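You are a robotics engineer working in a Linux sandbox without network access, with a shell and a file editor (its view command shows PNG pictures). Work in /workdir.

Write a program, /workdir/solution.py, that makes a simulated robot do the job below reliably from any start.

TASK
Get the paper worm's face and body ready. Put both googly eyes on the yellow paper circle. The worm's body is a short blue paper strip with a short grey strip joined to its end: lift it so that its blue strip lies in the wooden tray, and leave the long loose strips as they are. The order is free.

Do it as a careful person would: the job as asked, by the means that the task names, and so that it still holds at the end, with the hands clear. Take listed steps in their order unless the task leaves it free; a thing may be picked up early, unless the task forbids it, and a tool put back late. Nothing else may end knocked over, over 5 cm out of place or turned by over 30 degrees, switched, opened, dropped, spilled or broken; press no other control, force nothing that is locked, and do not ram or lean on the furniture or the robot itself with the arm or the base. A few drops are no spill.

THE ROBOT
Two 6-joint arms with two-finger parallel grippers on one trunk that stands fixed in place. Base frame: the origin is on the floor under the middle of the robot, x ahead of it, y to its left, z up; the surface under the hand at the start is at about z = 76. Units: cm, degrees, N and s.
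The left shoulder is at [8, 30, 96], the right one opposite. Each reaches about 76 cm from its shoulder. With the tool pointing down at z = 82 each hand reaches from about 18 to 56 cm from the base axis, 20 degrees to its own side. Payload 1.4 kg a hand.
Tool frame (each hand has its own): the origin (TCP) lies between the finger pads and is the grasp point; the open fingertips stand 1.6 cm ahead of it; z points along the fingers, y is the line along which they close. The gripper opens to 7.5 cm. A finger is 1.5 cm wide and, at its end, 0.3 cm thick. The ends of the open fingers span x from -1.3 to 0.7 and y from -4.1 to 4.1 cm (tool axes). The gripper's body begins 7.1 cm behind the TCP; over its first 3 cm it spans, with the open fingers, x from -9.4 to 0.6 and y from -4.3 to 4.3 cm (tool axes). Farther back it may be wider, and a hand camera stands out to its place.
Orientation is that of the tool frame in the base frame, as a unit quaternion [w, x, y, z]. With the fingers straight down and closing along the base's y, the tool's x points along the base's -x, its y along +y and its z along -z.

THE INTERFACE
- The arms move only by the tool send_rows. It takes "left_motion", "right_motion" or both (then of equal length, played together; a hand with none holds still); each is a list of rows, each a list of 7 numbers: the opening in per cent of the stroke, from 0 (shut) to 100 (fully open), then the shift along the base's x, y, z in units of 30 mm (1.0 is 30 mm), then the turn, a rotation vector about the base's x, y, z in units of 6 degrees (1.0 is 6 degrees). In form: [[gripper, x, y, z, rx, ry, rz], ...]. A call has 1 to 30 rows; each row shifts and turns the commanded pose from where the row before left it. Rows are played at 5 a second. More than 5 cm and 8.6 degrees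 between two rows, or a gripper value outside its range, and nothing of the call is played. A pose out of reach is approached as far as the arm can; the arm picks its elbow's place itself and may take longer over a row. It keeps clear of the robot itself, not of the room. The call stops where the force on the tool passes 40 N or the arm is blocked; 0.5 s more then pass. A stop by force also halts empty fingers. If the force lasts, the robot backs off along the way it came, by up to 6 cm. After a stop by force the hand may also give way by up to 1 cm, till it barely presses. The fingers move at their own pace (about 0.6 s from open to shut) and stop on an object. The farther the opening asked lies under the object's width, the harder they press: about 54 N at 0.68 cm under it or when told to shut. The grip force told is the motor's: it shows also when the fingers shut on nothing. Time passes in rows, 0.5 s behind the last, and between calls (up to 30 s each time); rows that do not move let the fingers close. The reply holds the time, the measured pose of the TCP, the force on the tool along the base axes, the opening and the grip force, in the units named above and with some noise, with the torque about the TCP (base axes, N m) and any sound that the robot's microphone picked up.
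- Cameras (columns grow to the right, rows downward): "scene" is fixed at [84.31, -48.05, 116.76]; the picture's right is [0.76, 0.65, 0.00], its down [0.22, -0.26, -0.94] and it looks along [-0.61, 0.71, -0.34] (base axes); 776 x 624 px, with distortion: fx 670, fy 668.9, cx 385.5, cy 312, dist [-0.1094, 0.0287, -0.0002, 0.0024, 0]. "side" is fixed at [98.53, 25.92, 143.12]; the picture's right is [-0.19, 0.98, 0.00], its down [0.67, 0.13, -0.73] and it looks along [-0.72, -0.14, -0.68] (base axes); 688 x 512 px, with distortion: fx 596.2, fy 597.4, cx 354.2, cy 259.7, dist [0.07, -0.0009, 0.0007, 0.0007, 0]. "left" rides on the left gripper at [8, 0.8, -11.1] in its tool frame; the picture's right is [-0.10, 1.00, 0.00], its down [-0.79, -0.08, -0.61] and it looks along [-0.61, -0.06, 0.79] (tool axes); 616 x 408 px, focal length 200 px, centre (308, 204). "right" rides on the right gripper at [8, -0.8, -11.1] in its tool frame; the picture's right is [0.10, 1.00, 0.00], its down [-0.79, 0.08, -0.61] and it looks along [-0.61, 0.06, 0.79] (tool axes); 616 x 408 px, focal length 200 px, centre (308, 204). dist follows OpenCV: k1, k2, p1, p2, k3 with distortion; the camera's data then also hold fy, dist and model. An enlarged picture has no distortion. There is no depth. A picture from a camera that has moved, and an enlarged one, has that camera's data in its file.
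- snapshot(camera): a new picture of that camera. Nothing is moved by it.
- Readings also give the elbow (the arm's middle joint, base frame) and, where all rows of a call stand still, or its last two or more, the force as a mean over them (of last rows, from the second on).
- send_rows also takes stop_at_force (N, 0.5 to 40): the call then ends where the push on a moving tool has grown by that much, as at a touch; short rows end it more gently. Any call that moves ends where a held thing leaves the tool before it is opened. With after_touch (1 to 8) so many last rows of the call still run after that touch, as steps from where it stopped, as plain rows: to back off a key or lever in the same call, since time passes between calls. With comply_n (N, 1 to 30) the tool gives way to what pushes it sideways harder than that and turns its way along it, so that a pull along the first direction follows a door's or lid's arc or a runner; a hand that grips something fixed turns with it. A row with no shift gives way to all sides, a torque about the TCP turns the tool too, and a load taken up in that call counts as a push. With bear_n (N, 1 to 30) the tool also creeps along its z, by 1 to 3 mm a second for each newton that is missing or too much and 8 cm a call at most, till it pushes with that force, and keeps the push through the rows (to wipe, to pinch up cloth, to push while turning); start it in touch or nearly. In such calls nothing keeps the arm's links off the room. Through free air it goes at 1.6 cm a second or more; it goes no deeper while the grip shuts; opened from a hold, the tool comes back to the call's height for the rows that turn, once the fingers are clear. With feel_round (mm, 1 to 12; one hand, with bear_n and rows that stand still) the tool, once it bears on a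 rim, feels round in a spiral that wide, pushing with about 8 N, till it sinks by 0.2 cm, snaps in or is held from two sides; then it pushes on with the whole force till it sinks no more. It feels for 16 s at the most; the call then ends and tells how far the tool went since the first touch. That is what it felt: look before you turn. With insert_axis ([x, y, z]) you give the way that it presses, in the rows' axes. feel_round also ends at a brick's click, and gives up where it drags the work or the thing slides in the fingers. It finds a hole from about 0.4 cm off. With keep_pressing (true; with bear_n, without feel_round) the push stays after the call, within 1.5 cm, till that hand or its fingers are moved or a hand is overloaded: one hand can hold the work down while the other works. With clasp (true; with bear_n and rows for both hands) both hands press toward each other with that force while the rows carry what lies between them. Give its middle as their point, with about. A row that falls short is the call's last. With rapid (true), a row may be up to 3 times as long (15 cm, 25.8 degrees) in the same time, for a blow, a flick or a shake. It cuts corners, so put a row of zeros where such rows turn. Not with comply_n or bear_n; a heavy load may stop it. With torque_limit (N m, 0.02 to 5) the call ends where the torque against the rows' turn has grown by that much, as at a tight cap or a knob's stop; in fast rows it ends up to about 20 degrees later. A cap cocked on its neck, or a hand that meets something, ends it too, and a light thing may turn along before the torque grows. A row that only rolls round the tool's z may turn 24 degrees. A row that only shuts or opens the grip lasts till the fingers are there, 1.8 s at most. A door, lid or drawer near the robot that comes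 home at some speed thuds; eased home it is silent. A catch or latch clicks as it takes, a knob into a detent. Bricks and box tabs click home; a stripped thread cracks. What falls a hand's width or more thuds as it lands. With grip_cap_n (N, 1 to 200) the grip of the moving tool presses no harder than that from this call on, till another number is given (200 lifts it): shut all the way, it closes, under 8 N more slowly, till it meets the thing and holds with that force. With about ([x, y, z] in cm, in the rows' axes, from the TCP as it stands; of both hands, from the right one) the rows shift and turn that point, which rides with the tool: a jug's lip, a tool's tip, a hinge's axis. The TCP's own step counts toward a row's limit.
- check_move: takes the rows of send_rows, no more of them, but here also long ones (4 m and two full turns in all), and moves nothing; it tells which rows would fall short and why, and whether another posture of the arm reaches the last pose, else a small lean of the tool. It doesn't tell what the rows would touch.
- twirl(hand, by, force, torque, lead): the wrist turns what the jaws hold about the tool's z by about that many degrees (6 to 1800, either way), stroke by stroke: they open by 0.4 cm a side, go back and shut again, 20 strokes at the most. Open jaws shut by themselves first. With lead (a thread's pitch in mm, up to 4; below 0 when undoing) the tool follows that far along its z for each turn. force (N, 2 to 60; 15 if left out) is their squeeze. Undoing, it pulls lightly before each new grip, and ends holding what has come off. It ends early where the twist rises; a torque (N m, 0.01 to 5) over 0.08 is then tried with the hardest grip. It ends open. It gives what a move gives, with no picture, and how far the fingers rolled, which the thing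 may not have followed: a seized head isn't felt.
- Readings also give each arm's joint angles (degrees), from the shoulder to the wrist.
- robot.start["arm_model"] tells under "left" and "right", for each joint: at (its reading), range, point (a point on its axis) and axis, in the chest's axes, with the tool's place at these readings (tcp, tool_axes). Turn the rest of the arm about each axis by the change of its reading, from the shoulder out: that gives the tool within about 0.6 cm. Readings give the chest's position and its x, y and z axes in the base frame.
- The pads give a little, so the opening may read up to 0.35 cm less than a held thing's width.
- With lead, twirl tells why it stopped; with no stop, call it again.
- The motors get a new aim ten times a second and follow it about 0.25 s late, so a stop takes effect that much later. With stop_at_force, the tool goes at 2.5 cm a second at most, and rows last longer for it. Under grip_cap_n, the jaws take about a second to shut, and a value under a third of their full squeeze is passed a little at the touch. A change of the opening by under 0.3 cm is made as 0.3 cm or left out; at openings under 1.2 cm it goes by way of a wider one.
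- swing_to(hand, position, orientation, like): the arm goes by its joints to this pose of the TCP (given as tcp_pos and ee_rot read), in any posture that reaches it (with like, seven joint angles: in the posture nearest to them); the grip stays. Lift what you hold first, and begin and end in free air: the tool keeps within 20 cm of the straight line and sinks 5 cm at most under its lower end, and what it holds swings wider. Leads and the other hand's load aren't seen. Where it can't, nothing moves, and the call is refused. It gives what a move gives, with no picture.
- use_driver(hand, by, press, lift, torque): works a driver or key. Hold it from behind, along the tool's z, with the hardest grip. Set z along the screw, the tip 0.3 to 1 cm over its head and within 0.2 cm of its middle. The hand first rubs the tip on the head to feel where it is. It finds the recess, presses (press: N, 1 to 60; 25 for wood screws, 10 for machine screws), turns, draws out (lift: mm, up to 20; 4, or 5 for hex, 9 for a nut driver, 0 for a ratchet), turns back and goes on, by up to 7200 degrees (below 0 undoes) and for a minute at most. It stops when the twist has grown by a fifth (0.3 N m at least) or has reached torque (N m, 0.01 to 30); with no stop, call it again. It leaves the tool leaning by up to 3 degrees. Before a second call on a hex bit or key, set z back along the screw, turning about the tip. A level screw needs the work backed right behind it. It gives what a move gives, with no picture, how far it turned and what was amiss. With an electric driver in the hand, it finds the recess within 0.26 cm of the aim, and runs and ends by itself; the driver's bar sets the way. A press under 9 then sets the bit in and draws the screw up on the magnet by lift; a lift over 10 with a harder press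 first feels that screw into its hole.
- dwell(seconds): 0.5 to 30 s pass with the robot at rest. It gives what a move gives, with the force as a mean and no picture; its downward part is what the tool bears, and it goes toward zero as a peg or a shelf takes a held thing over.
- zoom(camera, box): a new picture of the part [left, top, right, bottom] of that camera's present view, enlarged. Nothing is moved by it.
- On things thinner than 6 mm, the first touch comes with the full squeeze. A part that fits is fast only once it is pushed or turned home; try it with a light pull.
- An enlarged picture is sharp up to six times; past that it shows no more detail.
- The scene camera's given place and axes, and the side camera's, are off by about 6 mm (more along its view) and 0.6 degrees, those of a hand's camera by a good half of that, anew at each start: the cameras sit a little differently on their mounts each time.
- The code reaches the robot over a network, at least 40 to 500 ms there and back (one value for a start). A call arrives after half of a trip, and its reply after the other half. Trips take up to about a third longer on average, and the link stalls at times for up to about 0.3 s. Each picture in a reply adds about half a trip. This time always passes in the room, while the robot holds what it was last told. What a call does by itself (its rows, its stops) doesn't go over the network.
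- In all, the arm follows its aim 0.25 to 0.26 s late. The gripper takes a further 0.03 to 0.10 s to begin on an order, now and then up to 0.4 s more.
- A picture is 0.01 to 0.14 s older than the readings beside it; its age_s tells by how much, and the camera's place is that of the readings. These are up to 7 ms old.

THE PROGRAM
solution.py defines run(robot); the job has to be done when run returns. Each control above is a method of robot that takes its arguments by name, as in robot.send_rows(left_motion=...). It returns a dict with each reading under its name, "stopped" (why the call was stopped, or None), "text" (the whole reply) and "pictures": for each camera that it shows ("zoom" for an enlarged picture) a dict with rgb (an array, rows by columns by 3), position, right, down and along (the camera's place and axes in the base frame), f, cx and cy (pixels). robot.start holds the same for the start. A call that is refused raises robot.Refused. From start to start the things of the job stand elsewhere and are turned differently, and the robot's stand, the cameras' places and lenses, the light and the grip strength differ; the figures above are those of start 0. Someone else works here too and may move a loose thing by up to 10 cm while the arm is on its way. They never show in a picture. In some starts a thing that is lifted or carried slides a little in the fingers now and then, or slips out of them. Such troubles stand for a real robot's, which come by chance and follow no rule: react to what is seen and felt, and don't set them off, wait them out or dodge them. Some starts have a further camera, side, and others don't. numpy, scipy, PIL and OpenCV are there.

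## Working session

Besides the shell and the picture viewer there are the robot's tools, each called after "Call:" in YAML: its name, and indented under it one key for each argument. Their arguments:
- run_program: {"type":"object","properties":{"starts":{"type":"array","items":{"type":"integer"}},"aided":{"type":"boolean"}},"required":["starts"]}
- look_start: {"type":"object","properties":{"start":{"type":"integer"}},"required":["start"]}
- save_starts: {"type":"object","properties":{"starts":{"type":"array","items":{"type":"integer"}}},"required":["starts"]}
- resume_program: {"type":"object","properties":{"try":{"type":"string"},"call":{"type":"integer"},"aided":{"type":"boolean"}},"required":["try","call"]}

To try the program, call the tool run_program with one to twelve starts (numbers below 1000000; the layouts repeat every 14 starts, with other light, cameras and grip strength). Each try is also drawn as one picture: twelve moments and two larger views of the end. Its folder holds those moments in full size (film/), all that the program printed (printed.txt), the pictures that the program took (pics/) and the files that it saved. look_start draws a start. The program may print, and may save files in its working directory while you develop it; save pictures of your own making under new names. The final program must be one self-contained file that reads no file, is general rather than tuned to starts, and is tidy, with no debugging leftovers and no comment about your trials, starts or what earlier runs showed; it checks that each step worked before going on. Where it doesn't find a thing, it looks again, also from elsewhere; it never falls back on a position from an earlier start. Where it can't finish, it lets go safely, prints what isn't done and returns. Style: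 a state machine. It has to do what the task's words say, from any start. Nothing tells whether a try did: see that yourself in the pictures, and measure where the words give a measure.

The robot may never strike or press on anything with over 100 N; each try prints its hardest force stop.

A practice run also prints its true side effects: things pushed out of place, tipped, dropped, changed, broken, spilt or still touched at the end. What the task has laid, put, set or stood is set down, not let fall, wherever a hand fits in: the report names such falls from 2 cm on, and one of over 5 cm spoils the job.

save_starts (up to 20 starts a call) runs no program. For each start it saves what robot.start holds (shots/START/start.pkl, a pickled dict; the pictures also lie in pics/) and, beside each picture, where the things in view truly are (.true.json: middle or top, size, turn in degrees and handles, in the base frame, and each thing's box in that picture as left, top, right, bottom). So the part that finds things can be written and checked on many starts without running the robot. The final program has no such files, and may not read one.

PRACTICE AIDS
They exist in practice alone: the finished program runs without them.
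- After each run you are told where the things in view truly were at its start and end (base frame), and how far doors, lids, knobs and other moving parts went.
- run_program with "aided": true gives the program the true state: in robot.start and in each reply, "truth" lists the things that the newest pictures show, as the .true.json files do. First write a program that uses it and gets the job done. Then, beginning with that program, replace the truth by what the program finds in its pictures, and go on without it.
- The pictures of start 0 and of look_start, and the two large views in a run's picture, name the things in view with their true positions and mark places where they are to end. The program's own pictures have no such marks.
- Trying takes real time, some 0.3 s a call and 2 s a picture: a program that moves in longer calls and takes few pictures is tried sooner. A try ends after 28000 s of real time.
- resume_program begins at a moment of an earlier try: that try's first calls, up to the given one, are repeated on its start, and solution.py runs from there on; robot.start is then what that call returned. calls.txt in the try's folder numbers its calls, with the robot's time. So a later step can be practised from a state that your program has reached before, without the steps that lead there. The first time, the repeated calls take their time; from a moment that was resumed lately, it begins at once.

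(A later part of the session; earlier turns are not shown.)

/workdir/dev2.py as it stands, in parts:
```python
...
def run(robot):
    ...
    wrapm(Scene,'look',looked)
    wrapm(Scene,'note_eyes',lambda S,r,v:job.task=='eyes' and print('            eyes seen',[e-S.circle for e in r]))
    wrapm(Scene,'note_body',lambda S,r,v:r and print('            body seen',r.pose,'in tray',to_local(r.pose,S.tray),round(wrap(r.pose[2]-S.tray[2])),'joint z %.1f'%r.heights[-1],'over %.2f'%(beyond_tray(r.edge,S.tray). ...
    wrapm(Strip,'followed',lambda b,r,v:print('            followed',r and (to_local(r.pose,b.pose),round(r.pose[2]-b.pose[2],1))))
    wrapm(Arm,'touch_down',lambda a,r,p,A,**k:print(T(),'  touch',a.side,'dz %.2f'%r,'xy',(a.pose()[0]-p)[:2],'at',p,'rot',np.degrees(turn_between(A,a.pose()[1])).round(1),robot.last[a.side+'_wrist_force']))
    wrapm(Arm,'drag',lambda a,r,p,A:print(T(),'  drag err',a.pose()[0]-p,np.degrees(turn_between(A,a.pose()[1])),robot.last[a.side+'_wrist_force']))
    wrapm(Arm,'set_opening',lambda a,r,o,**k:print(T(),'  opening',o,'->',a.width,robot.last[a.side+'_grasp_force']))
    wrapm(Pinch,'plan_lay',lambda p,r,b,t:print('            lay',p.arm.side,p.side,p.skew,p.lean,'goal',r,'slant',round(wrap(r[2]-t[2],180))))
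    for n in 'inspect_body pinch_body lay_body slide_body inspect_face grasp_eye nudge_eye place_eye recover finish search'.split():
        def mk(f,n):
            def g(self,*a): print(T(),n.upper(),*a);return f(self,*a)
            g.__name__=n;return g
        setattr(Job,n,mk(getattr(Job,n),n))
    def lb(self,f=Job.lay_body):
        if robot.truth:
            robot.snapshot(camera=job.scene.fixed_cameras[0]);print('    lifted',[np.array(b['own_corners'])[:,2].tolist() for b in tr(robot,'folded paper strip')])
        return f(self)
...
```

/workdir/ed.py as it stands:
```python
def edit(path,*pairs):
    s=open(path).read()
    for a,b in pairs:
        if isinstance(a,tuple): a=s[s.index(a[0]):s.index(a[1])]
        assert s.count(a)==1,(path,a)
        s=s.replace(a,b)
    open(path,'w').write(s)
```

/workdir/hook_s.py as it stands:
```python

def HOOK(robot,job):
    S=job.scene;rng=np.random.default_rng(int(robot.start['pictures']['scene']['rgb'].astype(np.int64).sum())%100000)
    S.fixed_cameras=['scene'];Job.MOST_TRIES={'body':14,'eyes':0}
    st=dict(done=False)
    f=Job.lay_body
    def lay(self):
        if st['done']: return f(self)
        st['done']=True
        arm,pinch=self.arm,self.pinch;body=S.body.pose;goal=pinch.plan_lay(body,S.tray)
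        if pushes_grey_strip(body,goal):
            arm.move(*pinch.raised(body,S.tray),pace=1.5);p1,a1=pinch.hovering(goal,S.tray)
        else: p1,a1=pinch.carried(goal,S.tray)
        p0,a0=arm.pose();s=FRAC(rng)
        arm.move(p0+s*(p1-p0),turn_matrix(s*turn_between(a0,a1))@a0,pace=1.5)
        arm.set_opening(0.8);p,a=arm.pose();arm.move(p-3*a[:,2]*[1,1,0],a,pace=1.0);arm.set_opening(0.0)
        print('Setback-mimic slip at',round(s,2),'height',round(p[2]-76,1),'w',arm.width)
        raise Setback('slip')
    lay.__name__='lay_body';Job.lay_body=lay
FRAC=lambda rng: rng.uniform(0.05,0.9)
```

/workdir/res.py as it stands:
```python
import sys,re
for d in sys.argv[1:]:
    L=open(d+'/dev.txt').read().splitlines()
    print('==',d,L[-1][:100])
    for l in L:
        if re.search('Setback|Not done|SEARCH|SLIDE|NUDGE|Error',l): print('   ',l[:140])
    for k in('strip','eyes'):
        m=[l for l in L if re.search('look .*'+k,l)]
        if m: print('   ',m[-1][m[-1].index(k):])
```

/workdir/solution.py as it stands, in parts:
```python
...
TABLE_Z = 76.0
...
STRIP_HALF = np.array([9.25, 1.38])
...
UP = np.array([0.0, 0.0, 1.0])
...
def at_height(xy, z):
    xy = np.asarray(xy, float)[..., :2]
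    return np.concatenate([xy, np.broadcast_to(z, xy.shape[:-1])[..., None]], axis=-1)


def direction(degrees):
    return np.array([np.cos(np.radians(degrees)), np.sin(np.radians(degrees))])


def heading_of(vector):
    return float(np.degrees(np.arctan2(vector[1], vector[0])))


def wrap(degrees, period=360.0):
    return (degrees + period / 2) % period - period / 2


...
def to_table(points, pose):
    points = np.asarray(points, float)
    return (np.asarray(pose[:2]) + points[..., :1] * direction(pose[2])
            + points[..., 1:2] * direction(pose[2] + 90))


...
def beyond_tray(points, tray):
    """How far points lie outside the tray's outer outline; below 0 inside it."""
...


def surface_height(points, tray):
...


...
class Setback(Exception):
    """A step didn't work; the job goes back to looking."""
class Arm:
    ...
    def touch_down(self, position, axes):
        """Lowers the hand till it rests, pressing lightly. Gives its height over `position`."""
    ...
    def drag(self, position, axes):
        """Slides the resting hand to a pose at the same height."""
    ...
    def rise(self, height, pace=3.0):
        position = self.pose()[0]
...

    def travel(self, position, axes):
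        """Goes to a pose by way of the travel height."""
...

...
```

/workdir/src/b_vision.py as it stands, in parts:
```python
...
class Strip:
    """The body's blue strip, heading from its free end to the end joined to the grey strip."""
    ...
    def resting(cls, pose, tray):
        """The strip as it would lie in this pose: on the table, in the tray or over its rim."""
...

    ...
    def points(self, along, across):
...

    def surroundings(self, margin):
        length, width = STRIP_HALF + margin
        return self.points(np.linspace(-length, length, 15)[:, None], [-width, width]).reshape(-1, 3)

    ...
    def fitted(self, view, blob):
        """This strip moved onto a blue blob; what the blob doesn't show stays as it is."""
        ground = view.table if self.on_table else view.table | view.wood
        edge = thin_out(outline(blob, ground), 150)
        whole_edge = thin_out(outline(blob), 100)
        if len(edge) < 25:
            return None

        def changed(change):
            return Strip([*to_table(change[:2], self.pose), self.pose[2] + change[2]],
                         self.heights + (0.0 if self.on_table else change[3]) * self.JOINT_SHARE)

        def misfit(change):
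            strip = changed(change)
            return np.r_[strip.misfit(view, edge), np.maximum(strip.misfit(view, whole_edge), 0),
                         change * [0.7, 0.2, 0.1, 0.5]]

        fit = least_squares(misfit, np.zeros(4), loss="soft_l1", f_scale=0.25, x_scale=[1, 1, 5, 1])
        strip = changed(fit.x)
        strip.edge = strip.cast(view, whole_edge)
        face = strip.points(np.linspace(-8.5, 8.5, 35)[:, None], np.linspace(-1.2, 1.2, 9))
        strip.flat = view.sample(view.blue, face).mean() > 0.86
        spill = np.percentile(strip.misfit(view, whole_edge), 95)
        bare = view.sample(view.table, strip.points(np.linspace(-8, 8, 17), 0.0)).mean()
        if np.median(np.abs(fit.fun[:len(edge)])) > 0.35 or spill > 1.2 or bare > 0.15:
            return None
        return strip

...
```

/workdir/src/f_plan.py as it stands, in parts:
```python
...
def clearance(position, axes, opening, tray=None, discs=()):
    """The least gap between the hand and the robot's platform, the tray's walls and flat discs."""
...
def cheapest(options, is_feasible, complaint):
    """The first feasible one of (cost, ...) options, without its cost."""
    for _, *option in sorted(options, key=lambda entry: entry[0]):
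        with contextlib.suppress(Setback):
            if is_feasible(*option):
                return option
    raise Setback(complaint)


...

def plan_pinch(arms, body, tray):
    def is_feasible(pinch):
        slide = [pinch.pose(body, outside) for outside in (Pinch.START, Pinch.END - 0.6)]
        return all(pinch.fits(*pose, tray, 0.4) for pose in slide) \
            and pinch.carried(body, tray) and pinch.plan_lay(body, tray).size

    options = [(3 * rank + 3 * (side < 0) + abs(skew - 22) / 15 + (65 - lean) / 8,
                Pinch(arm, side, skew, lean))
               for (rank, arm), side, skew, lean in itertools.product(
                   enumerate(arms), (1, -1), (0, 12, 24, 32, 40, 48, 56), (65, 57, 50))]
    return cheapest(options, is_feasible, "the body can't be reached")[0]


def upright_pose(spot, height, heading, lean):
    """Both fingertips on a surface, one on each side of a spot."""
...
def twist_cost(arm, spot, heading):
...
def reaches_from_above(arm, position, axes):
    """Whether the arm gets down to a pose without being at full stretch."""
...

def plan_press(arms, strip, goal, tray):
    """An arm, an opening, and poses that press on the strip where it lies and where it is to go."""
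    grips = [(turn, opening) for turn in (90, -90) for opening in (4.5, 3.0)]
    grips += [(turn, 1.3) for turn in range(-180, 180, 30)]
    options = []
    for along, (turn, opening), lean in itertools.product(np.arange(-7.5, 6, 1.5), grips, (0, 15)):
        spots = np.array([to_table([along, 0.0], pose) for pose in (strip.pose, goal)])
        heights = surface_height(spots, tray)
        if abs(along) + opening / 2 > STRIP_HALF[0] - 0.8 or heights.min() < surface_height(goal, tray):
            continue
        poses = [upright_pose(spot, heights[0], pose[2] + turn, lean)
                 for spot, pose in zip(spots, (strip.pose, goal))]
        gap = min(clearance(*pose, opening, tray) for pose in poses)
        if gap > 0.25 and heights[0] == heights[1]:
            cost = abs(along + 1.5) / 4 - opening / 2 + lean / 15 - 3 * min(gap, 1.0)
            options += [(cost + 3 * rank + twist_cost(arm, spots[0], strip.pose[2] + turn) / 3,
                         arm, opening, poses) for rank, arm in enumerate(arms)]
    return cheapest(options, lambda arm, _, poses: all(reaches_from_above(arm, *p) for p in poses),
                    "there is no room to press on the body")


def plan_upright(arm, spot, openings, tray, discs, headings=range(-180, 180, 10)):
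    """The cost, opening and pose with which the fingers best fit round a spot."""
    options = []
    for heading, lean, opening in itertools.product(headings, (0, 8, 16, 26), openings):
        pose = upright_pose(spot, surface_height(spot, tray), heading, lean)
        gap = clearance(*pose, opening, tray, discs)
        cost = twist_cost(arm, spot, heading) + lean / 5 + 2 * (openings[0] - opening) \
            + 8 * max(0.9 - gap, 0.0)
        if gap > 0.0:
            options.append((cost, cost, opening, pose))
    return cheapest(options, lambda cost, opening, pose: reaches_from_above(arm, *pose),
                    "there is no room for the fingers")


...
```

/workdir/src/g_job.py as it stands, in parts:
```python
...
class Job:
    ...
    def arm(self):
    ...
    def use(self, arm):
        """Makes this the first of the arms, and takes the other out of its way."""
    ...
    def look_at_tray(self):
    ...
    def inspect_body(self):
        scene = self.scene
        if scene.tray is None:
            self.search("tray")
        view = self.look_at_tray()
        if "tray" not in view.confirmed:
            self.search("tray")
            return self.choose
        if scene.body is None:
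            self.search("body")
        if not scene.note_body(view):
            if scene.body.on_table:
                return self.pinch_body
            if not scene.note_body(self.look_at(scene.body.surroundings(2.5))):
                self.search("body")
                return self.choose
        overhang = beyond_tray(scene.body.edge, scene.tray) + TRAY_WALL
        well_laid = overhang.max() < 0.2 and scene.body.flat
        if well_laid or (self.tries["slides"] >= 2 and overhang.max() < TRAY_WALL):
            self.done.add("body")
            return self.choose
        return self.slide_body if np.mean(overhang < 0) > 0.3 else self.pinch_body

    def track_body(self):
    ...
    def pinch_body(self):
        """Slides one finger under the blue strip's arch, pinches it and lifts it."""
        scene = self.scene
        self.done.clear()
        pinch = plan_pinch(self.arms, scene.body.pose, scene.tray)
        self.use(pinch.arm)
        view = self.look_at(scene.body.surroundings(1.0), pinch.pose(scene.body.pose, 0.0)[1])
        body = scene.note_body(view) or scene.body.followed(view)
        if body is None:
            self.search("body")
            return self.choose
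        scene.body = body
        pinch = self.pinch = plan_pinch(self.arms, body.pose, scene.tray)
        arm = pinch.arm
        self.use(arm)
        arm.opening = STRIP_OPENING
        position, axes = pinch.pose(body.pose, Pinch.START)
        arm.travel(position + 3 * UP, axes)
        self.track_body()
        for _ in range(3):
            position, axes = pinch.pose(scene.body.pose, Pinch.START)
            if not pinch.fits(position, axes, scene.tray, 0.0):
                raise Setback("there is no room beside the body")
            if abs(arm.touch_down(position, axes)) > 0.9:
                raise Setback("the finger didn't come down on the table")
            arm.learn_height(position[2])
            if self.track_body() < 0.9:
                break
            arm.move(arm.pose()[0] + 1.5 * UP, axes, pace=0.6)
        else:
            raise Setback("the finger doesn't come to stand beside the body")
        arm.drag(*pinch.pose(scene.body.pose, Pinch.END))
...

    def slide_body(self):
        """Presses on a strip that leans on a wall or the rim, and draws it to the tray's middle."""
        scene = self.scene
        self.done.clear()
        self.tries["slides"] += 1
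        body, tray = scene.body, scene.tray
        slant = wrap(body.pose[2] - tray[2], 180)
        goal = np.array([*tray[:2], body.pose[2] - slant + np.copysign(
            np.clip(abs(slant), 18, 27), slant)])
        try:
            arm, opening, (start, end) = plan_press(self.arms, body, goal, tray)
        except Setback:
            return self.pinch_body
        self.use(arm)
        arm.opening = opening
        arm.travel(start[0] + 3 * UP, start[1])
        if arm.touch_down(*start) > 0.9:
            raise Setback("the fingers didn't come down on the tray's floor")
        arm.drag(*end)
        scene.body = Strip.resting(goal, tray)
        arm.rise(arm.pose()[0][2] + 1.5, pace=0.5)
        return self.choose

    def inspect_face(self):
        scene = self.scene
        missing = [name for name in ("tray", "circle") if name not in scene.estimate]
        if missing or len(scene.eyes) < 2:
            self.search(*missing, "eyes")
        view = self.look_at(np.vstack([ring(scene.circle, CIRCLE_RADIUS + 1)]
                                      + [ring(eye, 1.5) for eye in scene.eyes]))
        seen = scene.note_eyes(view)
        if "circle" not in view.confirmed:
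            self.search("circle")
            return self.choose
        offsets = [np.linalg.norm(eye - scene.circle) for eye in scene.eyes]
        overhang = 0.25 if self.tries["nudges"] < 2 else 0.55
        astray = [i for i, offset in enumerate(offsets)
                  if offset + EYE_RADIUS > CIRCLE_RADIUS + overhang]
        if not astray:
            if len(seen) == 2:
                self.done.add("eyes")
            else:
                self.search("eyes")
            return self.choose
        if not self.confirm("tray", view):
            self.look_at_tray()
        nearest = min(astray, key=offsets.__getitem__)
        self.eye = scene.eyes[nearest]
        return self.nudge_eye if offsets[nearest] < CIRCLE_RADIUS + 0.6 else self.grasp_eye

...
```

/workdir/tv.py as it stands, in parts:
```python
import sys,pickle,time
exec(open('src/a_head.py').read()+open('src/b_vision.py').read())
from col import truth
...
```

```bash
cd /workdir && cp -r src src_bak29 && cat > e29.py <<'E'
from ed import edit
edit('src/b_vision.py',
('''    def surroundings(self, margin):''',
'''    def lies_over(self, tray, along):
        return beyond_tray(self.points(along, 0.0), tray) < 0

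    def surroundings(self, margin):'''),
('''                         self.heights + (0.0 if self.on_table else change[3]) * self.JOINT_SHARE)''',
'''                         self.heights + joint_play * change[3] * self.JOINT_SHARE)'''),
('''        if len(edge) < 25:
            return None
''','''        joint_play = self.heights[-1] > TABLE_Z + 1.0
        if len(edge) < 25:
            return None
'''),
)
edit('src/f_plan.py',
(('def plan_press(','def plan_upright('),
'''def plan_press(arms, strip, goal, tray, best_along):
    """An arm, an opening, and poses that press on the strip where it lies and where it is to go."""
    grips = [(turn, opening) for turn in (90, -90) for opening in (4.5, 3.0)]
    grips += [(turn, 1.3) for turn in range(-180, 180, 30)]
    way = np.linspace(strip.pose, goal, 4)
    options = []
    for along, (turn, opening), lean in itertools.product(np.arange(-7.5, 8, 1.5), grips, (0, 15)):
        spots = np.array([to_table([along, 0.0], pose) for pose in way])
        heights = surface_height(spots, tray)
        if abs(along) + opening / 2 > STRIP_HALF[0] - 0.8 or np.ptp(heights) > 0:
            continue
        poses = [upright_pose(spot, heights[0], pose[2] + turn, lean)
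                 for spot, pose in zip(spots, way)]
        gap = min(clearance(*pose, opening, tray) for pose in poses)
        if gap > 0.25:
            cost = abs(along - best_along) / 4 - opening / 2 + lean / 15 - 3 * min(gap, 1.0)
            options += [(cost + 3 * rank + twist_cost(arm, spots[0], strip.pose[2] + turn) / 3,
                         arm, opening, [poses[0], poses[-1]]) for rank, arm in enumerate(arms)]
    return cheapest(options, lambda arm, _, poses: all(reaches_from_above(arm, *p) for p in poses),
                    "there is no room to press on the body")


'''))
edit('src/g_job.py',
('''        return self.slide_body if np.mean(overhang < 0) > 0.3 else self.pinch_body
''','''        if scene.body.lies_over(scene.tray, [3.0, 7.0]).all() and self.tries["slides"] < 4:
            return self.slide_body
        if scene.body.lies_over(scene.tray, np.arange(-5.0, 9.0)).any():
            return self.clear_body
        return self.pinch_body
'''),
('''        pinch = plan_pinch(self.arms, scene.body.pose, scene.tray)
        self.use(pinch.arm)
''','''        pinch = plan_pinch(self.arms, scene.body.pose, scene.tray)
        if pinch is None:
            return self.clear_body
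        self.use(pinch.arm)
'''),
('''        pinch = self.pinch = plan_pinch(self.arms, body.pose, scene.tray)
''','''        pinch = self.pinch = plan_pinch(self.arms, body.pose, scene.tray)
        if pinch is None:
            return self.clear_body
'''),
('''                raise Setback("there is no room beside the body")
''','''                return self.clear_body
'''),
(('    def slide_body(self):','    def inspect_face(self):'),
'''    def draw_body(self, goals, best_along):
        """Presses on the strip and draws it to the first of these poses that there is room for."""
        scene = self.scene
        self.done.clear()
        for goal in goals:
            with contextlib.suppress(Setback):
                arm, opening, (start, end) = plan_press(self.arms, scene.body, goal, scene.tray, best_along)
                break
        else:
            raise Setback("there is no room to press on the body")
        self.use(arm)
        arm.opening = opening
        arm.travel(start[0] + 3 * UP, start[1])
        if arm.touch_down(*start) > 0.9:
            raise Setback("the fingers didn't come down on the strip")
        arm.drag(*end)
        scene.body = Strip.resting(goal, scene.tray)
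        arm.rise(arm.pose()[0][2] + 1.5, pace=0.5)

    def slide_body(self):
        """Draws a strip that leans on a wall or the rim to the tray's middle."""
        body, tray = self.scene.body.pose, self.scene.tray
        self.tries["slides"] += 1
        slant = wrap(body[2] - tray[2], 180)
        turn = np.copysign(np.clip(abs(slant), 18, 27), slant) - slant
        change = np.array([*(tray[:2] - body[:2]), turn])
        self.draw_body([body + share * change for share in (1.0, 0.6)], -1.5)
        self.look_at_tray()
        if np.linalg.norm(self.scene.tray[:2] - tray[:2]) > 2.0:
            self.tries["slides"] += 2
        return self.choose

    def clear_body(self):
        """Draws a strip off the rim or away from the tray, so that it can be pinched."""
        body, tray = self.scene.body, self.scene.tray
        away = at_height(direction(heading_of(body.points(7.0, 0.0)[:2] - tray[:2])), 0.0)
        needed = next(distance for distance in itertools.count(3)
                      if beyond_tray(body.surroundings(0.0) + distance * away, tray).min() > 2.5)
        self.draw_body([body.pose + min(needed, most) * away for most in (16, 11, 7, 4)], 6.0)
        return self.choose

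'''))
edit('src/f_plan.py',
('''def plan_pinch(arms, body, tray):
''','''def plan_pinch(arms, body, tray):
    """The best way to pinch the strip where it lies, or None."""
'''),
('''    return cheapest(options, is_feasible, "the body can't be reached")[0]
''','''    with contextlib.suppress(Setback):
        return cheapest(options, is_feasible, "the body can't be reached")[0]
    return None
'''))
edit('dev2.py',('slide_body inspect_face','slide_body clear_body inspect_face'))
edit('res.py',('SLIDE|','SLIDE|CLEAR|'))
E
python3 e29.py && cat src/*.py dev2.py hook_s.py > solution.py && python3 -c "import solution" && echo ok
```

```text
ok
```

Call:
run_program:
  starts: [57,59,60,61,58,62]
  aided: true

```text
start 57: the program ran to its end; ended at 106 s after 55 calls; force stops 0; side effects: none; picture: runs/029_start57/film.png
truly, at the start (base frame, cm): googly eye middle [29.0, 2.0, 76.2], turned -90.0 degrees; paper circle middle [38.0, -2.0, 76.0], its own corners [[36.1, -0.1, 76.0], [36.1, -3.9, 76.0], [39.9, -3.9, 76.0], [39.9, -0.1, 76.0]], 100% lying open; googly eye middle [29.0, -6.0, 76.2], turned -90.0 degrees; folded paper strip middle [59.4, 11.8, 76.4], its own corners [[48.7, 9.1, 76.0], [63.9, 11.1, 76.2], [67.1, 14.5, 76.3], [48.6, 11.8, 76.1]], 94% lying open; wooden tray top [37.1, 18.4, 76.5], turned -3.0 degrees; wooden tray middle [37.1, 18.4, 77.2], turned -3.0 degrees; glue cap middle [59.0, -22.0, 83.4], turned -90.0 degrees; glue stick middle [59.0, -22.0, 80.3], turned -90.0 degrees; pen cap middle [49.7, 45.5, 76.6], turned -171.0 degrees; glue stick knob middle [59.0, -22.0, 76.6], turned to -0.0 degrees (shut 0.0, open 360.0); paper strip middle [63.8, 25.9, 76.1], its own corners [[78.7, 24.6, 76.2], [49.4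, 29.6, 76.2], [48.9, 26.9, 76.1], [78.2, 22.1, 76.1]], 100% lying open; paper strip middle [64.1, 26.8, 76.1], its own corners [[79.0, 27.8, 76.3], [49.3, 28.1, 76.1], [49.3, 25.5, 76.1], [79.0, 25.6, 76.2]], 100% lying open; paper strip middle [64.2, 29.6, 76.0], its own corners [[79.1, 30.7, 76.1], [49.3, 30.9, 76.1], [49.3, 28.3, 76.1], [79.0, 28.1, 76.1]], 100% lying open; folded paper strip middle [66.0, 18.8, 76.5], its own corners [[65.7, 27.1, 76.3], [63.8, 10.9, 76.2], [66.8, 14.5, 76.3], [69.1, 29.4, 76.1]], 94% lying open; paper strip middle [64.2, 32.2, 76.1], its own corners [[79.0, 33.1, 76.1], [49.3, 33.5, 76.2], [49.3, 31.0, 76.2], [79.1, 30.9, 76.1]], 100% lying open; paper strip middle [63.6, 33.2, 76.1], its own corners [[78.0, 36.2, 76.1], [48.7, 32.5, 76.1], [49.2, 29.9, 76.3], [78.6, 33.6, 76.0]], 100% lying open
truly, at the end (base frame, cm): googly eye middle [29.0, 2.0, 76.2], turned -90.0 degrees; paper circle middle [38.0, -2.0, 76.0], its own corners [[36.1, -0.1, 76.0], [36.1, -3.9, 76.0], [39.9, -3.9, 76.0], [39.9, -0.1, 76.0]], 100% lying open; googly eye middle [29.0, -6.0, 76.2], turned -90.0 degrees; folded paper strip middle [38.0, 17.6, 77.1], its own corners [[27.8, 21.8, 76.5], [41.4, 14.4, 76.6], [45.7, 15.1, 78.1], [29.3, 24.1, 76.6]], 96% lying open; wooden tray top [37.1, 18.4, 76.5], turned -3.0 degrees; wooden tray middle [37.1, 18.4, 77.2], turned -3.0 degrees; folded paper strip middle [47.3, 19.2, 77.8], its own corners [[51.8, 25.9, 77.0], [41.1, 14.3, 76.5], [45.5, 15.3, 77.9], [55.8, 25.5, 76.2]], 94% lying open; glue cap middle [59.0, -22.0, 83.4], turned -90.0 degrees
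truly, parts that move: glue stick knob turns from 0 (shut) to 360 (open) degrees: -0 at the start, -0 to -0 on the way, -0 at the end; peg's sprung half turns from 0 (shut) to 14 (open) degrees: -0 at the start, -0 to -0 on the way, -0 at the end

start 59: the program ran to its end; ended at 127 s after 62 calls; force stops 0; side effects: none; picture: runs/029_start59/film.png
truly, at the start (base frame, cm): googly eye middle [29.0, 7.0, 76.2], turned -90.0 degrees; paper circle middle [38.0, 3.0, 76.0], its own corners [[36.1, 4.9, 76.0], [36.1, 1.1, 76.0], [39.9, 1.1, 76.0], [39.9, 4.9, 76.0]], 100% lying open; googly eye middle [29.0, -1.0, 76.2], turned -90.0 degrees; folded paper strip middle [59.4, 16.8, 76.4], its own corners [[48.7, 14.1, 76.0], [63.9, 16.1, 76.2], [67.1, 19.5, 76.3], [48.6, 16.8, 76.1]], 94% lying open; wooden tray top [30.0, 21.3, 76.5], turned 93.0 degrees; wooden tray middle [30.0, 21.3, 77.2], turned 93.0 degrees; glue cap middle [59.0, -17.0, 83.4], turned -90.0 degrees; glue stick middle [59.0, -17.0, 80.3], turned -90.0 degrees; pen cap middle [49.6, 50.5, 76.6], turned -171.0 degrees; glue stick knob middle [59.0, -17.0, 76.6], turned to -0.0 degrees (shut 0.0, open 360.0); paper strip middle [63.8, 30.9, 76.1], its own corners [[78.7, 29.7, 76.2], [49.4, 34.6, 76.2], [48.9, 31.9, 76.1], [78.2, 27.1, 76.1]], 100% lying open; paper strip middle [64.1, 31.8, 76.1], its own corners [[79.0, 32.9, 76.3], [49.3, 33.1, 76.1], [49.3, 30.5, 76.1], [79.0, 30.7, 76.2]], 100% lying open; folded paper strip middle [66.0, 23.8, 76.5], its own corners [[65.7, 32.1, 76.3], [63.8, 15.9, 76.2], [66.8, 19.5, 76.3], [69.1, 34.4, 76.1]], 94% lying open; paper strip middle [64.1, 34.6, 76.0], its own corners [[79.0, 35.7, 76.1], [49.3, 35.9, 76.1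], [49.3, 33.3, 76.1], [79.0, 33.1, 76.1]], 100% lying open; paper strip middle [64.1, 37.3, 76.1], its own corners [[79.0, 38.1, 76.1], [49.3, 38.5, 76.2], [49.3, 36.0, 76.2], [79.0, 35.9, 76.1]], 100% lying open; paper strip middle [63.6, 38.2, 76.1], its own corners [[78.0, 41.2, 76.1], [48.7, 37.5, 76.1], [49.1, 34.9, 76.3], [78.6, 38.6, 76.0]], 100% lying open
truly, at the end (base frame, cm): googly eye middle [29.0, 7.0, 76.2], turned -90.0 degrees; paper circle middle [38.0, 3.0, 76.0], its own corners [[36.1, 4.9, 76.0], [36.1, 1.1, 76.0], [39.9, 1.1, 76.0], [39.9, 4.9, 76.0]], 100% lying open; googly eye middle [29.0, -1.0, 76.2], turned -90.0 degrees; folded paper strip middle [30.4, 20.5, 77.2], its own corners [[23.1, 28.7, 76.5], [32.0, 16.2, 76.9], [36.2, 14.9, 78.3], [25.4, 30.1, 76.6]], 97% lying open; wooden tray top [30.0, 21.3, 76.5], turned 93.0 degrees; wooden tray middle [30.0, 21.3, 77.2], turned 93.0 degrees; folded paper strip middle [39.5, 17.9, 77.9], its own corners [[46.5, 21.9, 76.9], [31.8, 16.2, 76.8], [36.2, 15.2, 78.2], [49.9, 19.9, 76.1]], 93% lying open
truly, parts that move: glue stick knob turns from 0 (shut) to 360 (open) degrees: -0 at the start, -0 to -0 on the way, -0 at the end; peg's sprung half turns from 0 (shut) to 14 (open) degrees: -0 at the start, -0 to -0 on the way, -0 at the end

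start 60: the program ran to its end; ended at 198 s after 77 calls; force stops 0; side effects: none; picture: runs/029_start60/film.png
truly, at the start (base frame, cm): googly eye middle [39.0, 7.0, 76.2], turned -90.0 degrees; paper circle middle [48.0, 3.0, 76.0], its own corners [[46.1, 4.9, 76.0], [46.1, 1.1, 76.0], [49.9, 1.1, 76.0], [49.9, 4.9, 76.0]], 100% lying open; googly eye middle [39.0, -1.0, 76.2], turned -90.0 degrees; folded paper strip middle [69.4, 16.8, 76.4], its own corners [[58.7, 14.1, 76.0], [73.9, 16.1, 76.2], [77.1, 19.5, 76.3], [58.6, 16.8, 76.1]], 94% lying open; wooden tray top [47.0, 19.4, 76.5], turned -165.0 degrees; wooden tray middle [47.0, 19.4, 77.2], turned -165.0 degrees
truly, at the end (base frame, cm): googly eye middle [39.0, 7.0, 76.2], turned -90.0 degrees; paper circle middle [48.0, 3.0, 76.0], its own corners [[46.1, 4.9, 76.0], [46.1, 1.1, 76.0], [49.9, 1.1, 76.0], [49.9, 4.9, 76.0]], 100% lying open; googly eye middle [39.0, -1.0, 76.2], turned -90.0 degrees; folded paper strip middle [61.9, 18.0, 77.5], its own corners [[51.5, 14.8, 77.8], [66.3, 17.6, 76.3], [69.3, 21.1, 76.2], [51.2, 17.5, 77.9]], 96% lying open; wooden tray top [47.0, 19.4, 76.5], turned -165.0 degrees; wooden tray middle [47.0, 19.4, 77.2], turned -165.0 degrees
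truly, parts that move: peg's sprung half turns from 0 (shut) to 14 (open) degrees: -0 at the start, -0 to -0 on the way, -0 at the end

start 61: the program ran to its end; ended at 178 s after 89 calls; force stops 0; side effects: none; picture: runs/029_start61/film.png
truly, at the start (base frame, cm): googly eye middle [29.0, 12.0, 76.2], turned -90.0 degrees; paper circle middle [38.0, 8.0, 76.0], its own corners [[36.1, 9.9, 76.0], [36.1, 6.1, 76.0], [39.9, 6.1, 76.0], [39.9, 9.9, 76.0]], 100% lying open; googly eye middle [29.0, 4.0, 76.2], turned -90.0 degrees; folded paper strip middle [59.4, 21.8, 76.4], its own corners [[48.7, 19.1, 76.0], [63.9, 21.1, 76.2], [67.1, 24.5, 76.3], [48.6, 21.8, 76.1]], 94% lying open; wooden tray top [36.1, 25.2, 76.5], turned 170.0 degrees; wooden tray middle [36.1, 25.2, 77.2], turned 170.0 degrees; glue cap middle [59.0, -12.0, 83.4], turned -90.0 degrees; glue stick middle [59.0, -12.0, 80.3], turned -90.0 degrees; glue stick knob middle [59.0, -12.0, 76.6], turned to -0.0 degrees (shut 0.0, open 360.0); paper strip middle [63.7, 5.4, 76.1], its own corners [[73.0, 17.2, 76.1], [52.8, -4.6, 76.1], [54.6, -6.4, 76.1], [74.8, 15.5, 76.1]], 100% lying open; pen cap middle [49.7, 55.5, 76.6], turned -171.0 degrees; paper strip middle [63.8, 35.9, 76.1], its own corners [[78.7, 34.6, 76.2], [49.4, 39.6, 76.2], [49.0, 36.9, 76.1], [78.2, 32.1, 76.1]], 100% lying open; paper strip middle [64.1, 36.8, 76.1], its own corners [[79.0, 37.8, 76.3], [49.3, 38.1, 76.1], [49.3, 35.5, 76.1], [79.0, 35.6, 76.2]], 100% lying open; folded paper strip middle [66.0, 28.8, 76.5], its own corners [[65.7, 37.1, 76.3], [63.8, 20.9, 76.2], [66.8, 24.5, 76.3], [69.1, 39.4, 76.1]], 94% lying open; paper strip middle [64.2, 39.6, 76.0], its own corners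 [[79.1, 40.7, 76.1], [49.3, 40.9, 76.1], [49.3, 38.3, 76.1], [79.0, 38.1, 76.1]], 100% lying open; paper slip middle [51.5, -32.0, 76.0], its own corners [[47.4, -27.0, 76.0], [48.2, -37.5, 76.0], [55.5, -37.0, 76.0], [54.8, -26.5, 76.0]], 100% lying open
truly, at the end (base frame, cm): googly eye middle [29.0, 12.0, 76.2], turned -90.0 degrees; paper circle middle [38.0, 8.0, 76.0], its own corners [[36.1, 9.9, 76.0], [36.1, 6.1, 76.0], [39.9, 6.1, 76.0], [39.9, 9.9, 76.0]], 100% lying open; googly eye middle [29.0, 4.0, 76.2], turned -90.0 degrees; folded paper strip middle [36.7, 25.0, 77.1], its own corners [[27.5, 31.0, 76.5], [39.4, 21.2, 76.6], [43.8, 21.0, 77.9], [29.5, 33.0, 76.6]], 96% lying open; wooden tray top [36.1, 25.2, 76.5], turned 170.0 degrees; wooden tray middle [36.1, 25.2, 77.2], turned 170.0 degrees; folded paper strip middle [46.3, 24.6, 77.7], its own corners [[52.3, 30.0, 76.9], [39.2, 21.2, 76.5], [43.7, 21.3, 77.8], [56.1, 28.6, 76.2]], 92% lying open
truly, parts that move: glue stick knob turns from 0 (shut) to 360 (open) degrees: -0 at the start, -0 to -0 on the way, -0 at the end; peg's sprung half turns from 0 (shut) to 14 (open) degrees: -0 at the start, -0 to -0 on the way, -0 at the end

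start 58: the program ran to its end; ended at 159 s after 81 calls; force stops 0; side effects: none; picture: runs/029_start58/film.png
truly, at the start (base frame, cm): googly eye middle [29.0, 7.0, 76.2], turned -90.0 degrees; paper circle middle [38.0, 3.0, 76.0], its own corners [[36.1, 4.9, 76.0], [36.1, 1.1, 76.0], [39.9, 1.1, 76.0], [39.9, 4.9, 76.0]], 100% lying open; googly eye middle [29.0, -1.0, 76.2], turned -90.0 degrees; folded paper strip middle [59.4, 16.8, 76.4], its own corners [[48.7, 14.1, 76.0], [63.9, 16.1, 76.2], [67.1, 19.5, 76.3], [48.6, 16.8, 76.1]], 94% lying open; wooden tray top [28.8, 21.6, 76.5], turned 92.0 degrees; wooden tray middle [28.8, 21.6, 77.2], turned 92.0 degrees; glue cap middle [59.0, -17.0, 83.4], turned -90.0 degrees; glue stick middle [59.0, -17.0, 80.3], turned -90.0 degrees; glue stick knob middle [59.0, -17.0, 76.6], turned to -0.0 degrees (shut 0.0, open 360.0); pen cap middle [49.7, 50.5, 76.6], turned -171.0 degrees; paper strip middle [63.7, 0.4, 76.1], its own corners [[73.0, 12.2, 76.1], [52.8, -9.6, 76.1], [54.6, -11.4, 76.1], [74.8, 10.5, 76.1]], 100% lying open; paper strip middle [63.8, 30.9, 76.1], its own corners [[78.7, 29.6, 76.2], [49.4, 34.6, 76.2], [49.0, 31.9, 76.1], [78.2, 27.1, 76.1]], 100% lying open; paper strip middle [64.1, 31.8, 76.1], its own corners [[79.0, 32.8, 76.3], [49.3, 33.1, 76.1], [49.3, 30.5, 76.1], [79.0, 30.6, 76.2]], 100% lying open; paper strip middle [64.2, 34.6, 76.0], its own corners [[79.1, 35.7, 76.1], [49.3, 35.9, 76.1], [49.3, 33.3, 76.1], [79.0, 33.1, 76.1]], 100% lying open; folded paper strip middle [66.0, 23.8, 76.5], its own corners [[65.7, 32.1, 76.3], [63.8, 15.9, 76.2], [66.8, 19.5, 76.3], [69.1, 34.4, 76.1]], 94% lying open; paper strip middle [64.2, 37.2, 76.1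], its own corners [[79.0, 38.1, 76.1], [49.3, 38.5, 76.2], [49.3, 36.0, 76.2], [79.1, 35.9, 76.1]], 100% lying open
truly, at the end (base frame, cm): googly eye middle [29.0, 7.0, 76.2], turned -90.0 degrees; paper circle middle [38.0, 3.0, 76.0], its own corners [[36.1, 4.9, 76.0], [36.1, 1.1, 76.0], [39.9, 1.1, 76.0], [39.9, 4.9, 76.0]], 100% lying open; googly eye middle [29.0, -1.0, 76.2], turned -90.0 degrees; folded paper strip middle [29.3, 20.5, 77.4], its own corners [[22.1, 28.8, 76.5], [30.9, 16.2, 77.3], [35.2, 14.9, 78.4], [24.5, 30.2, 76.6]], 97% lying open; wooden tray top [28.8, 21.6, 76.5], turned 92.0 degrees; wooden tray middle [28.8, 21.6, 77.2], turned 92.0 degrees; folded paper strip middle [38.5, 17.8, 78.0], its own corners [[45.5, 21.8, 76.9], [30.6, 16.2, 77.2], [35.1, 15.1, 78.3], [49.0, 19.7, 76.1]], 94% lying open; glue cap middle [59.0, -17.0, 83.4], turned -90.0 degrees
truly, parts that move: glue stick knob turns from 0 (shut) to 360 (open) degrees: -0 at the start, -0 to -0 on the way, -0 at the end; peg's sprung half turns from 0 (shut) to 14 (open) degrees: -0 at the start, -0 to -0 on the way, -0 at the end

start 62: the program ran to its end; ended at 214 s after 78 calls; force stops 0; side effects: none; picture: runs/029_start62/film.png
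truly, at the start (base frame, cm): googly eye middle [39.0, 2.0, 76.2], turned -90.0 degrees; paper circle middle [48.0, -2.0, 76.0], its own corners [[46.1, -0.1, 76.0], [46.1, -3.9, 76.0], [49.9, -3.9, 76.0], [49.9, -0.1, 76.0]], 100% lying open; googly eye middle [39.0, -6.0, 76.2], turned -90.0 degrees; folded paper strip middle [69.4, 11.8, 76.4], its own corners [[58.7, 9.1, 76.0], [73.9, 11.1, 76.2], [77.1, 14.4, 76.3], [58.6, 11.8, 76.1]], 94% lying open; wooden tray top [47.3, 23.2, 76.5], turned -178.0 degrees; wooden tray middle [47.3, 23.2, 77.2], turned -178.0 degrees; pen cap middle [59.7, 45.5, 76.6], turned -171.0 degrees; felt pen middle [58.8, 50.9, 76.6], turned -171.0 degrees
truly, at the end (base frame, cm): googly eye middle [39.0, 2.0, 76.2], turned -90.0 degrees; paper circle middle [48.0, -2.0, 76.0], its own corners [[46.1, -0.1, 76.0], [46.1, -3.9, 76.0], [49.9, -3.9, 76.0], [49.9, -0.1, 76.0]], 100% lying open; googly eye middle [39.0, -6.0, 76.2], turned -90.0 degrees; folded paper strip middle [61.6, 17.9, 77.6], its own corners [[50.7, 18.7, 78.5], [65.5, 15.9, 76.3], [69.6, 18.0, 76.2], [51.5, 21.3, 78.6]], 95% lying open; wooden tray top [47.3, 23.2, 76.5], turned -178.0 degrees; wooden tray middle [47.3, 23.2, 77.2], turned -178.0 degrees
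truly, parts that move: peg's sprung half turns from 0 (shut) to 14 (open) degrees: -0 at the start, -0 to -0 on the way, -0 at the end
```

```bash
cd /workdir && python3 res.py runs/029_start{57,59,61,58} | cut -c1-170; for s in 60 62; do echo == $s; sed -n '/mimic/,$p' runs/029_start$s/dev.txt | cut -c1-190 | head -48; done
```

```text
== runs/029_start57 cpu 3 done {'body'} {'body': 3, 'slides': 0}
    Setback-mimic slip at 0.07 height 6.0 w 0.0
    Setback in lay_body: slip
    Not done: the eyes are not both seen to lie on the circle.
    strip [[-9.5, 2.9, 76.5], [4.5, -3.8, 76.6], [8.8, -2.8, 78.1], [-8.1, 5.3, 76.6]] z77.1 0.96
== runs/029_start59 cpu 5 done {'body'} {'body': 4, 'slides': 0}
    Setback-mimic slip at 0.67 height 6.9 w 0.0
    Setback in lay_body: slip
     27  51.9 CLEAR_BODY
    Not done: the eyes are not both seen to lie on the circle.
    strip [[7.8, 6.5, 76.5], [-5.2, -1.7, 76.9], [-6.7, -5.9, 78.3], [9.0, 4.1, 76.6]] z77.2 0.97
== runs/029_start61 cpu 7 done {'body'} {'body': 5, 'slides': 0}
    Setback-mimic slip at 0.6 height 6.2 w 0.0
    Setback in lay_body: slip
     34  64.5 CLEAR_BODY
     51 100.8 CLEAR_BODY
    Not done: the eyes are not both seen to lie on the circle.
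    strip [[9.5, -4.2, 76.5], [-3.9, 3.4, 76.6], [-8.3, 2.8, 77.9], [7.9, -6.5, 76.6]] z77.1 0.96
== runs/029_start58 cpu 6 done {'body'} {'body': 5, 'slides': 0}
    Setback-mimic slip at 0.81 height 6.7 w 0.0
    Setback in lay_body: slip
     29  51.5 CLEAR_BODY
     44  84.4 CLEAR_BODY
    Not done: the eyes are not both seen to lie on the circle.
    strip [[7.4, 6.4, 76.5], [-5.5, -1.9, 77.3], [-6.9, -6.2, 78.4], [8.7, 4.0, 76.6]] z77.4 0.97
== 60
Setback-mimic slip at 0.51 height 6.0 w 0.0
Setback in lay_body: slip
 24  44.8 RECOVER
 25  46.6   opening 2.4 -> 2.4 0.1
 28  50.0   look scene ['circle', 'tray'] strip [[-0.3, 4.0, 76.5], [-14.9, 6.3, 76.3], [-18.9, 4.0, 76.2], [-0.9, 1.4, 76.6]] z77.3 0.92
 28  50.0 INSPECT_BODY
 30  54.2   look left ['circle', 'tray'] strip [[-0.3, 4.0, 76.5], [-14.9, 6.3, 76.3], [-18.9, 4.0, 76.2], [-0.9, 1.4, 76.6]] z77.3 0.92
            body seen [56.26 17.5   6.5 ] in tray [ 8.4  -4.15] -9 joint z 76.8 over 8.40
 30  54.2 CLEAR_BODY
 35  69.6   touch left dz -0.23 xy [-0.07  0.02] at [48.82 16.55 78.1 ] rot [0.1 0.3 0.3] [1.5, -0.1, 3.7]
 37  74.2   drag err [-0.08  0.01 -0.22] [ 0.32  0.87 -0.22] [-5.4, 0.8, 2.9]
 38  76.2 INSPECT_BODY
 41  83.1   look left ['circle', 'tray'] strip [[-3.2, 5.6, 77.8], [-18.2, 6.7, 76.3], [-22.0, 4.1, 76.2], [-3.6, 2.9, 77.9]] z77.5 0.96
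            body seen [60.85 17.55 12.65] in tray [12.87 -5.27] -2 joint z 76.5 over 11.65
 41  83.1 CLEAR_BODY
Setback in clear_body: there is no room to press on the body
 41  83.1 RECOVER
 42  83.1   look scene ['circle', 'tray'] strip [[-3.2, 5.6, 77.8], [-18.2, 6.7, 76.3], [-22.0, 4.1, 76.2], [-3.6, 2.9, 77.9]] z77.5 0.96
            body seen [61.57 17.98  6.46] in tray [13.66 -5.04] -9 joint z 76.5 over 12.01
 42  83.1 INSPECT_BODY
 44  92.6   look left ['circle', 'tray'] strip [[-3.2, 5.6, 77.8], [-18.2, 6.7, 76.3], [-22.0, 4.1, 76.2], [-3.6, 2.9, 77.9]] z77.5 0.96
            body seen [60.8  17.45 12.49] in tray [12.8  -5.33] -3 joint z 76.5 over 11.76
 44  92.6 CLEAR_BODY
Setback in clear_body: there is no room to press on the body
 44  92.6 RECOVER
 45  92.6   look scene ['circle', 'tray'] strip [[-3.2, 5.6, 77.8], [-18.2, 6.7, 76.3], [-22.0, 4.1, 76.2], [-3.6, 2.9, 77.9]] z77.5 0.96
            body seen [61.58 17.97  6.46] in tray [13.68 -5.03] -9 joint z 76.5 over 12.00
 45  92.6 INSPECT_BODY
 47 102.1   look left ['circle', 'tray'] strip [[-3.2, 5.6, 77.8], [-18.2, 6.7, 76.3], [-22.0, 4.1, 76.2], [-3.6, 2.9, 77.9]] z77.5 0.96
            body seen [60.83 17.49 12.66] in tray [12.85 -5.27] -2 joint z 76.5 over 11.51
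 47 102.1 CLEAR_BODY
Setback in clear_body: there is no room to press on the body
 47 102.1 RECOVER
 48 102.1   look scene ['circle', 'tray'] strip [[-3.2, 5.6, 77.8], [-18.2, 6.7, 76.3], [-22.0, 4.1, 76.2], [-3.6, 2.9, 77.9]] z77.5 0.96
            body seen [61.58 17.94  6.38] in tray [13.69 -5.04] -9 joint z 76.5 over 11.99
 48 102.1 INSPECT_BODY
 50 111.5   look left ['circle', 'tray'] strip [[-3.2, 5.6, 77.8], [-18.2, 6.7, 76.3], [-22.0, 4.1, 76.2], [-3.6, 2.9, 77.9]] z77.5 0.96
            body seen [60.88 17.35 12.29] in tray [12.87 -5.39] -3 joint z 76.5 over 11.69
 50 111.5 CLEAR_BODY
Setback in clear_body: there is no room to press on the body
 50 111.5 RECOVER
 51 111.5   look scene ['circle', 'tray'] strip [[-3.2, 5.6, 77.8], [-18.2, 6.7, 76.3], [-22.0, 4.1, 76.2], [-3.6, 2.9, 77.9]] z77.5 0.96
            body seen [61.57 17.91  6.36] in tray [13.67 -5.04] -9 joint z 76.5 over 11.99
 51 111.5 INSPECT_BODY
 53 121.0   look left ['circle', 'tray'] strip [[-3.2, 5.6, 77.8], [-18.2, 6.7, 76.3], [-22.0, 4.1, 76.2], [-3.6, 2.9, 77.9]] z77.5 0.96
            body seen [60.78 17.34 12.29] in tray [12.78 -5.35] -3 joint z 76.5 over 11.55
 53 121.0 CLEAR_BODY
Setback in clear_body: there is no room to press on the body
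== 62
Setback-mimic slip at 0.68 height 6.3 w 0.0
Setback in lay_body: slip
 25  49.9 RECOVER
 26  51.8   opening 2.4 -> 2.39 0.0
 28  54.1   look scene ['circle', 'tray'] strip [[2.3, 1.6, 76.5], [-11.2, 7.2, 76.6], [-15.6, 6.1, 76.1], [1.1, -0.8, 76.6]] z77.5 0.92
            body seen [ 54.41  19.99 -20.63] in tray [ 7.07 -3.67] -23 joint z 76.6 over 6.18
 28  54.1 INSPECT_BODY
 30  59.0   look left ['circle', 'tray'] strip [[2.3, 1.6, 76.5], [-11.2, 7.2, 76.6], [-15.6, 6.1, 76.1], [1.1, -0.8, 76.6]] z77.5 0.92
            body seen [ 54.05  19.12 -21.85] in tray [ 6.68 -4.51] -24 joint z 74.9 over 6.21
 30  59.0 CLEAR_BODY
 35  74.1   touch left dz -0.40 xy [-0.05 -0.02] at [47.11 21.82 78.1 ] rot [-0.2  0.2 -0.1] [0.0, 0.3, 6.2]
 38  82.0   drag err [ 0.33 -0.04 -0.22] [-0.14 -0.46 -0.3 ] [5.3, -0.2, 2.8]
 39  84.2 INSPECT_BODY
 42  92.1   look left ['circle', 'tray'] strip [[-3.2, 4.6, 78.5], [-17.9, 7.9, 76.3], [-22.1, 6.0, 76.2], [-4.1, 2.0, 78.6]] z77.6 0.95
            body seen [60.34 18.26 -8.57] in tray [12.92 -5.66] -11 joint z 76.5 over 12.19
 42  92.1 CLEAR_BODY
Setback in clear_body: there is no room to press on the body
 42  92.1 RECOVER
 43  92.1   look scene ['circle', 'tray'] strip [[-3.2, 4.6, 78.5], [-17.9, 7.9, 76.3], [-22.1, 6.0, 76.2], [-4.1, 2.0, 78.6]] z77.6 0.95
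            body seen [ 60.16  18.57 -11.25] in tray [12.78 -5.27] -14 joint z 76.5 over 12.85
 43  92.1 INSPECT_BODY
 45 102.0   look left ['circle', 'tray'] strip [[-3.2, 4.6, 78.5], [-17.9, 7.9, 76.3], [-22.1, 6.0, 76.2], [-4.1, 2.0, 78.6]] z77.6 0.95
            body seen [60.34 18.17 -8.48] in tray [12.94 -5.69] -11 joint z 76.5 over 11.97
 45 102.0 CLEAR_BODY
Setback in clear_body: there is no room to press on the body
 45 102.0 RECOVER
 46 102.0   look scene ['circle', 'tray'] strip [[-3.2, 4.6, 78.5], [-17.9, 7.9, 76.3], [-22.1, 6.0, 76.2], [-4.1, 2.0, 78.6]] z77.6 0.95
            body seen [ 60.15  18.52 -11.33] in tray [12.8  -5.28] -14 joint z 76.5 over 12.88
 46 102.0 INSPECT_BODY
 48 111.9   look left ['circle', 'tray'] strip [[-3.2, 4.6, 78.5], [-17.9, 7.9, 76.3], [-22.1, 6.0, 76.2], [-4.1, 2.0, 78.6]] z77.6 0.95
            body seen [60.33 18.11 -8.63] in tray [12.95 -5.7 ] -11 joint z 76.5 over 12.07
 48 111.9 CLEAR_BODY
Setback in clear_body: there is no room to press on the body
 48 111.9 RECOVER
 49 111.9   look scene ['circle', 'tray'] strip [[-3.2, 4.6, 78.5], [-17.9, 7.9, 76.3], [-22.1, 6.0, 76.2], [-4.1, 2.0, 78.6]] z77.6 0.95
            body seen [ 60.14  18.48 -11.38] in tray [12.81 -5.27] -14 joint z 76.5 over 12.90
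 49 111.9 INSPECT_BODY
 51 122.0   look left ['circle', 'tray'] strip [[-3.2, 4.6, 78.5], [-17.9, 7.9, 76.3], [-22.1, 6.0, 76.2], [-4.1, 2.0, 78.6]] z77.6 0.95
            body seen [60.29 18.13 -8.65] in tray [12.93 -5.64] -11 joint z 76.5 over 12.20
 51 122.0 CLEAR_BODY
Setback in clear_body: there is no room to press on the body
 51 122.0 RECOVER
 52 122.0   look scene ['circle', 'tray'] strip [[-3.2, 4.6, 78.5], [-17.9, 7.9, 76.3], [-22.1, 6.0, 76.2], [-4.1, 2.0, 78.6]] z77.6 0.95
            body seen [ 60.15  18.45 -11.47] in tray [12.81 -5.27] -14 joint z 76.5 over 12.91
 52 122.0 INSPECT_BODY
 54 131.8   look left ['circle', 'tray'] strip [[-3.2, 4.6, 78.5], [-17.9, 7.9, 76.3], [-22.1, 6.0, 76.2], [-4.1, 2.0, 78.6]] z77.6 0.95
            body seen [60.33 18.03 -8.73] in tray [12.95 -5.7 ] -11 joint z 76.5 over 12.22
 54 131.8 CLEAR_BODY
```

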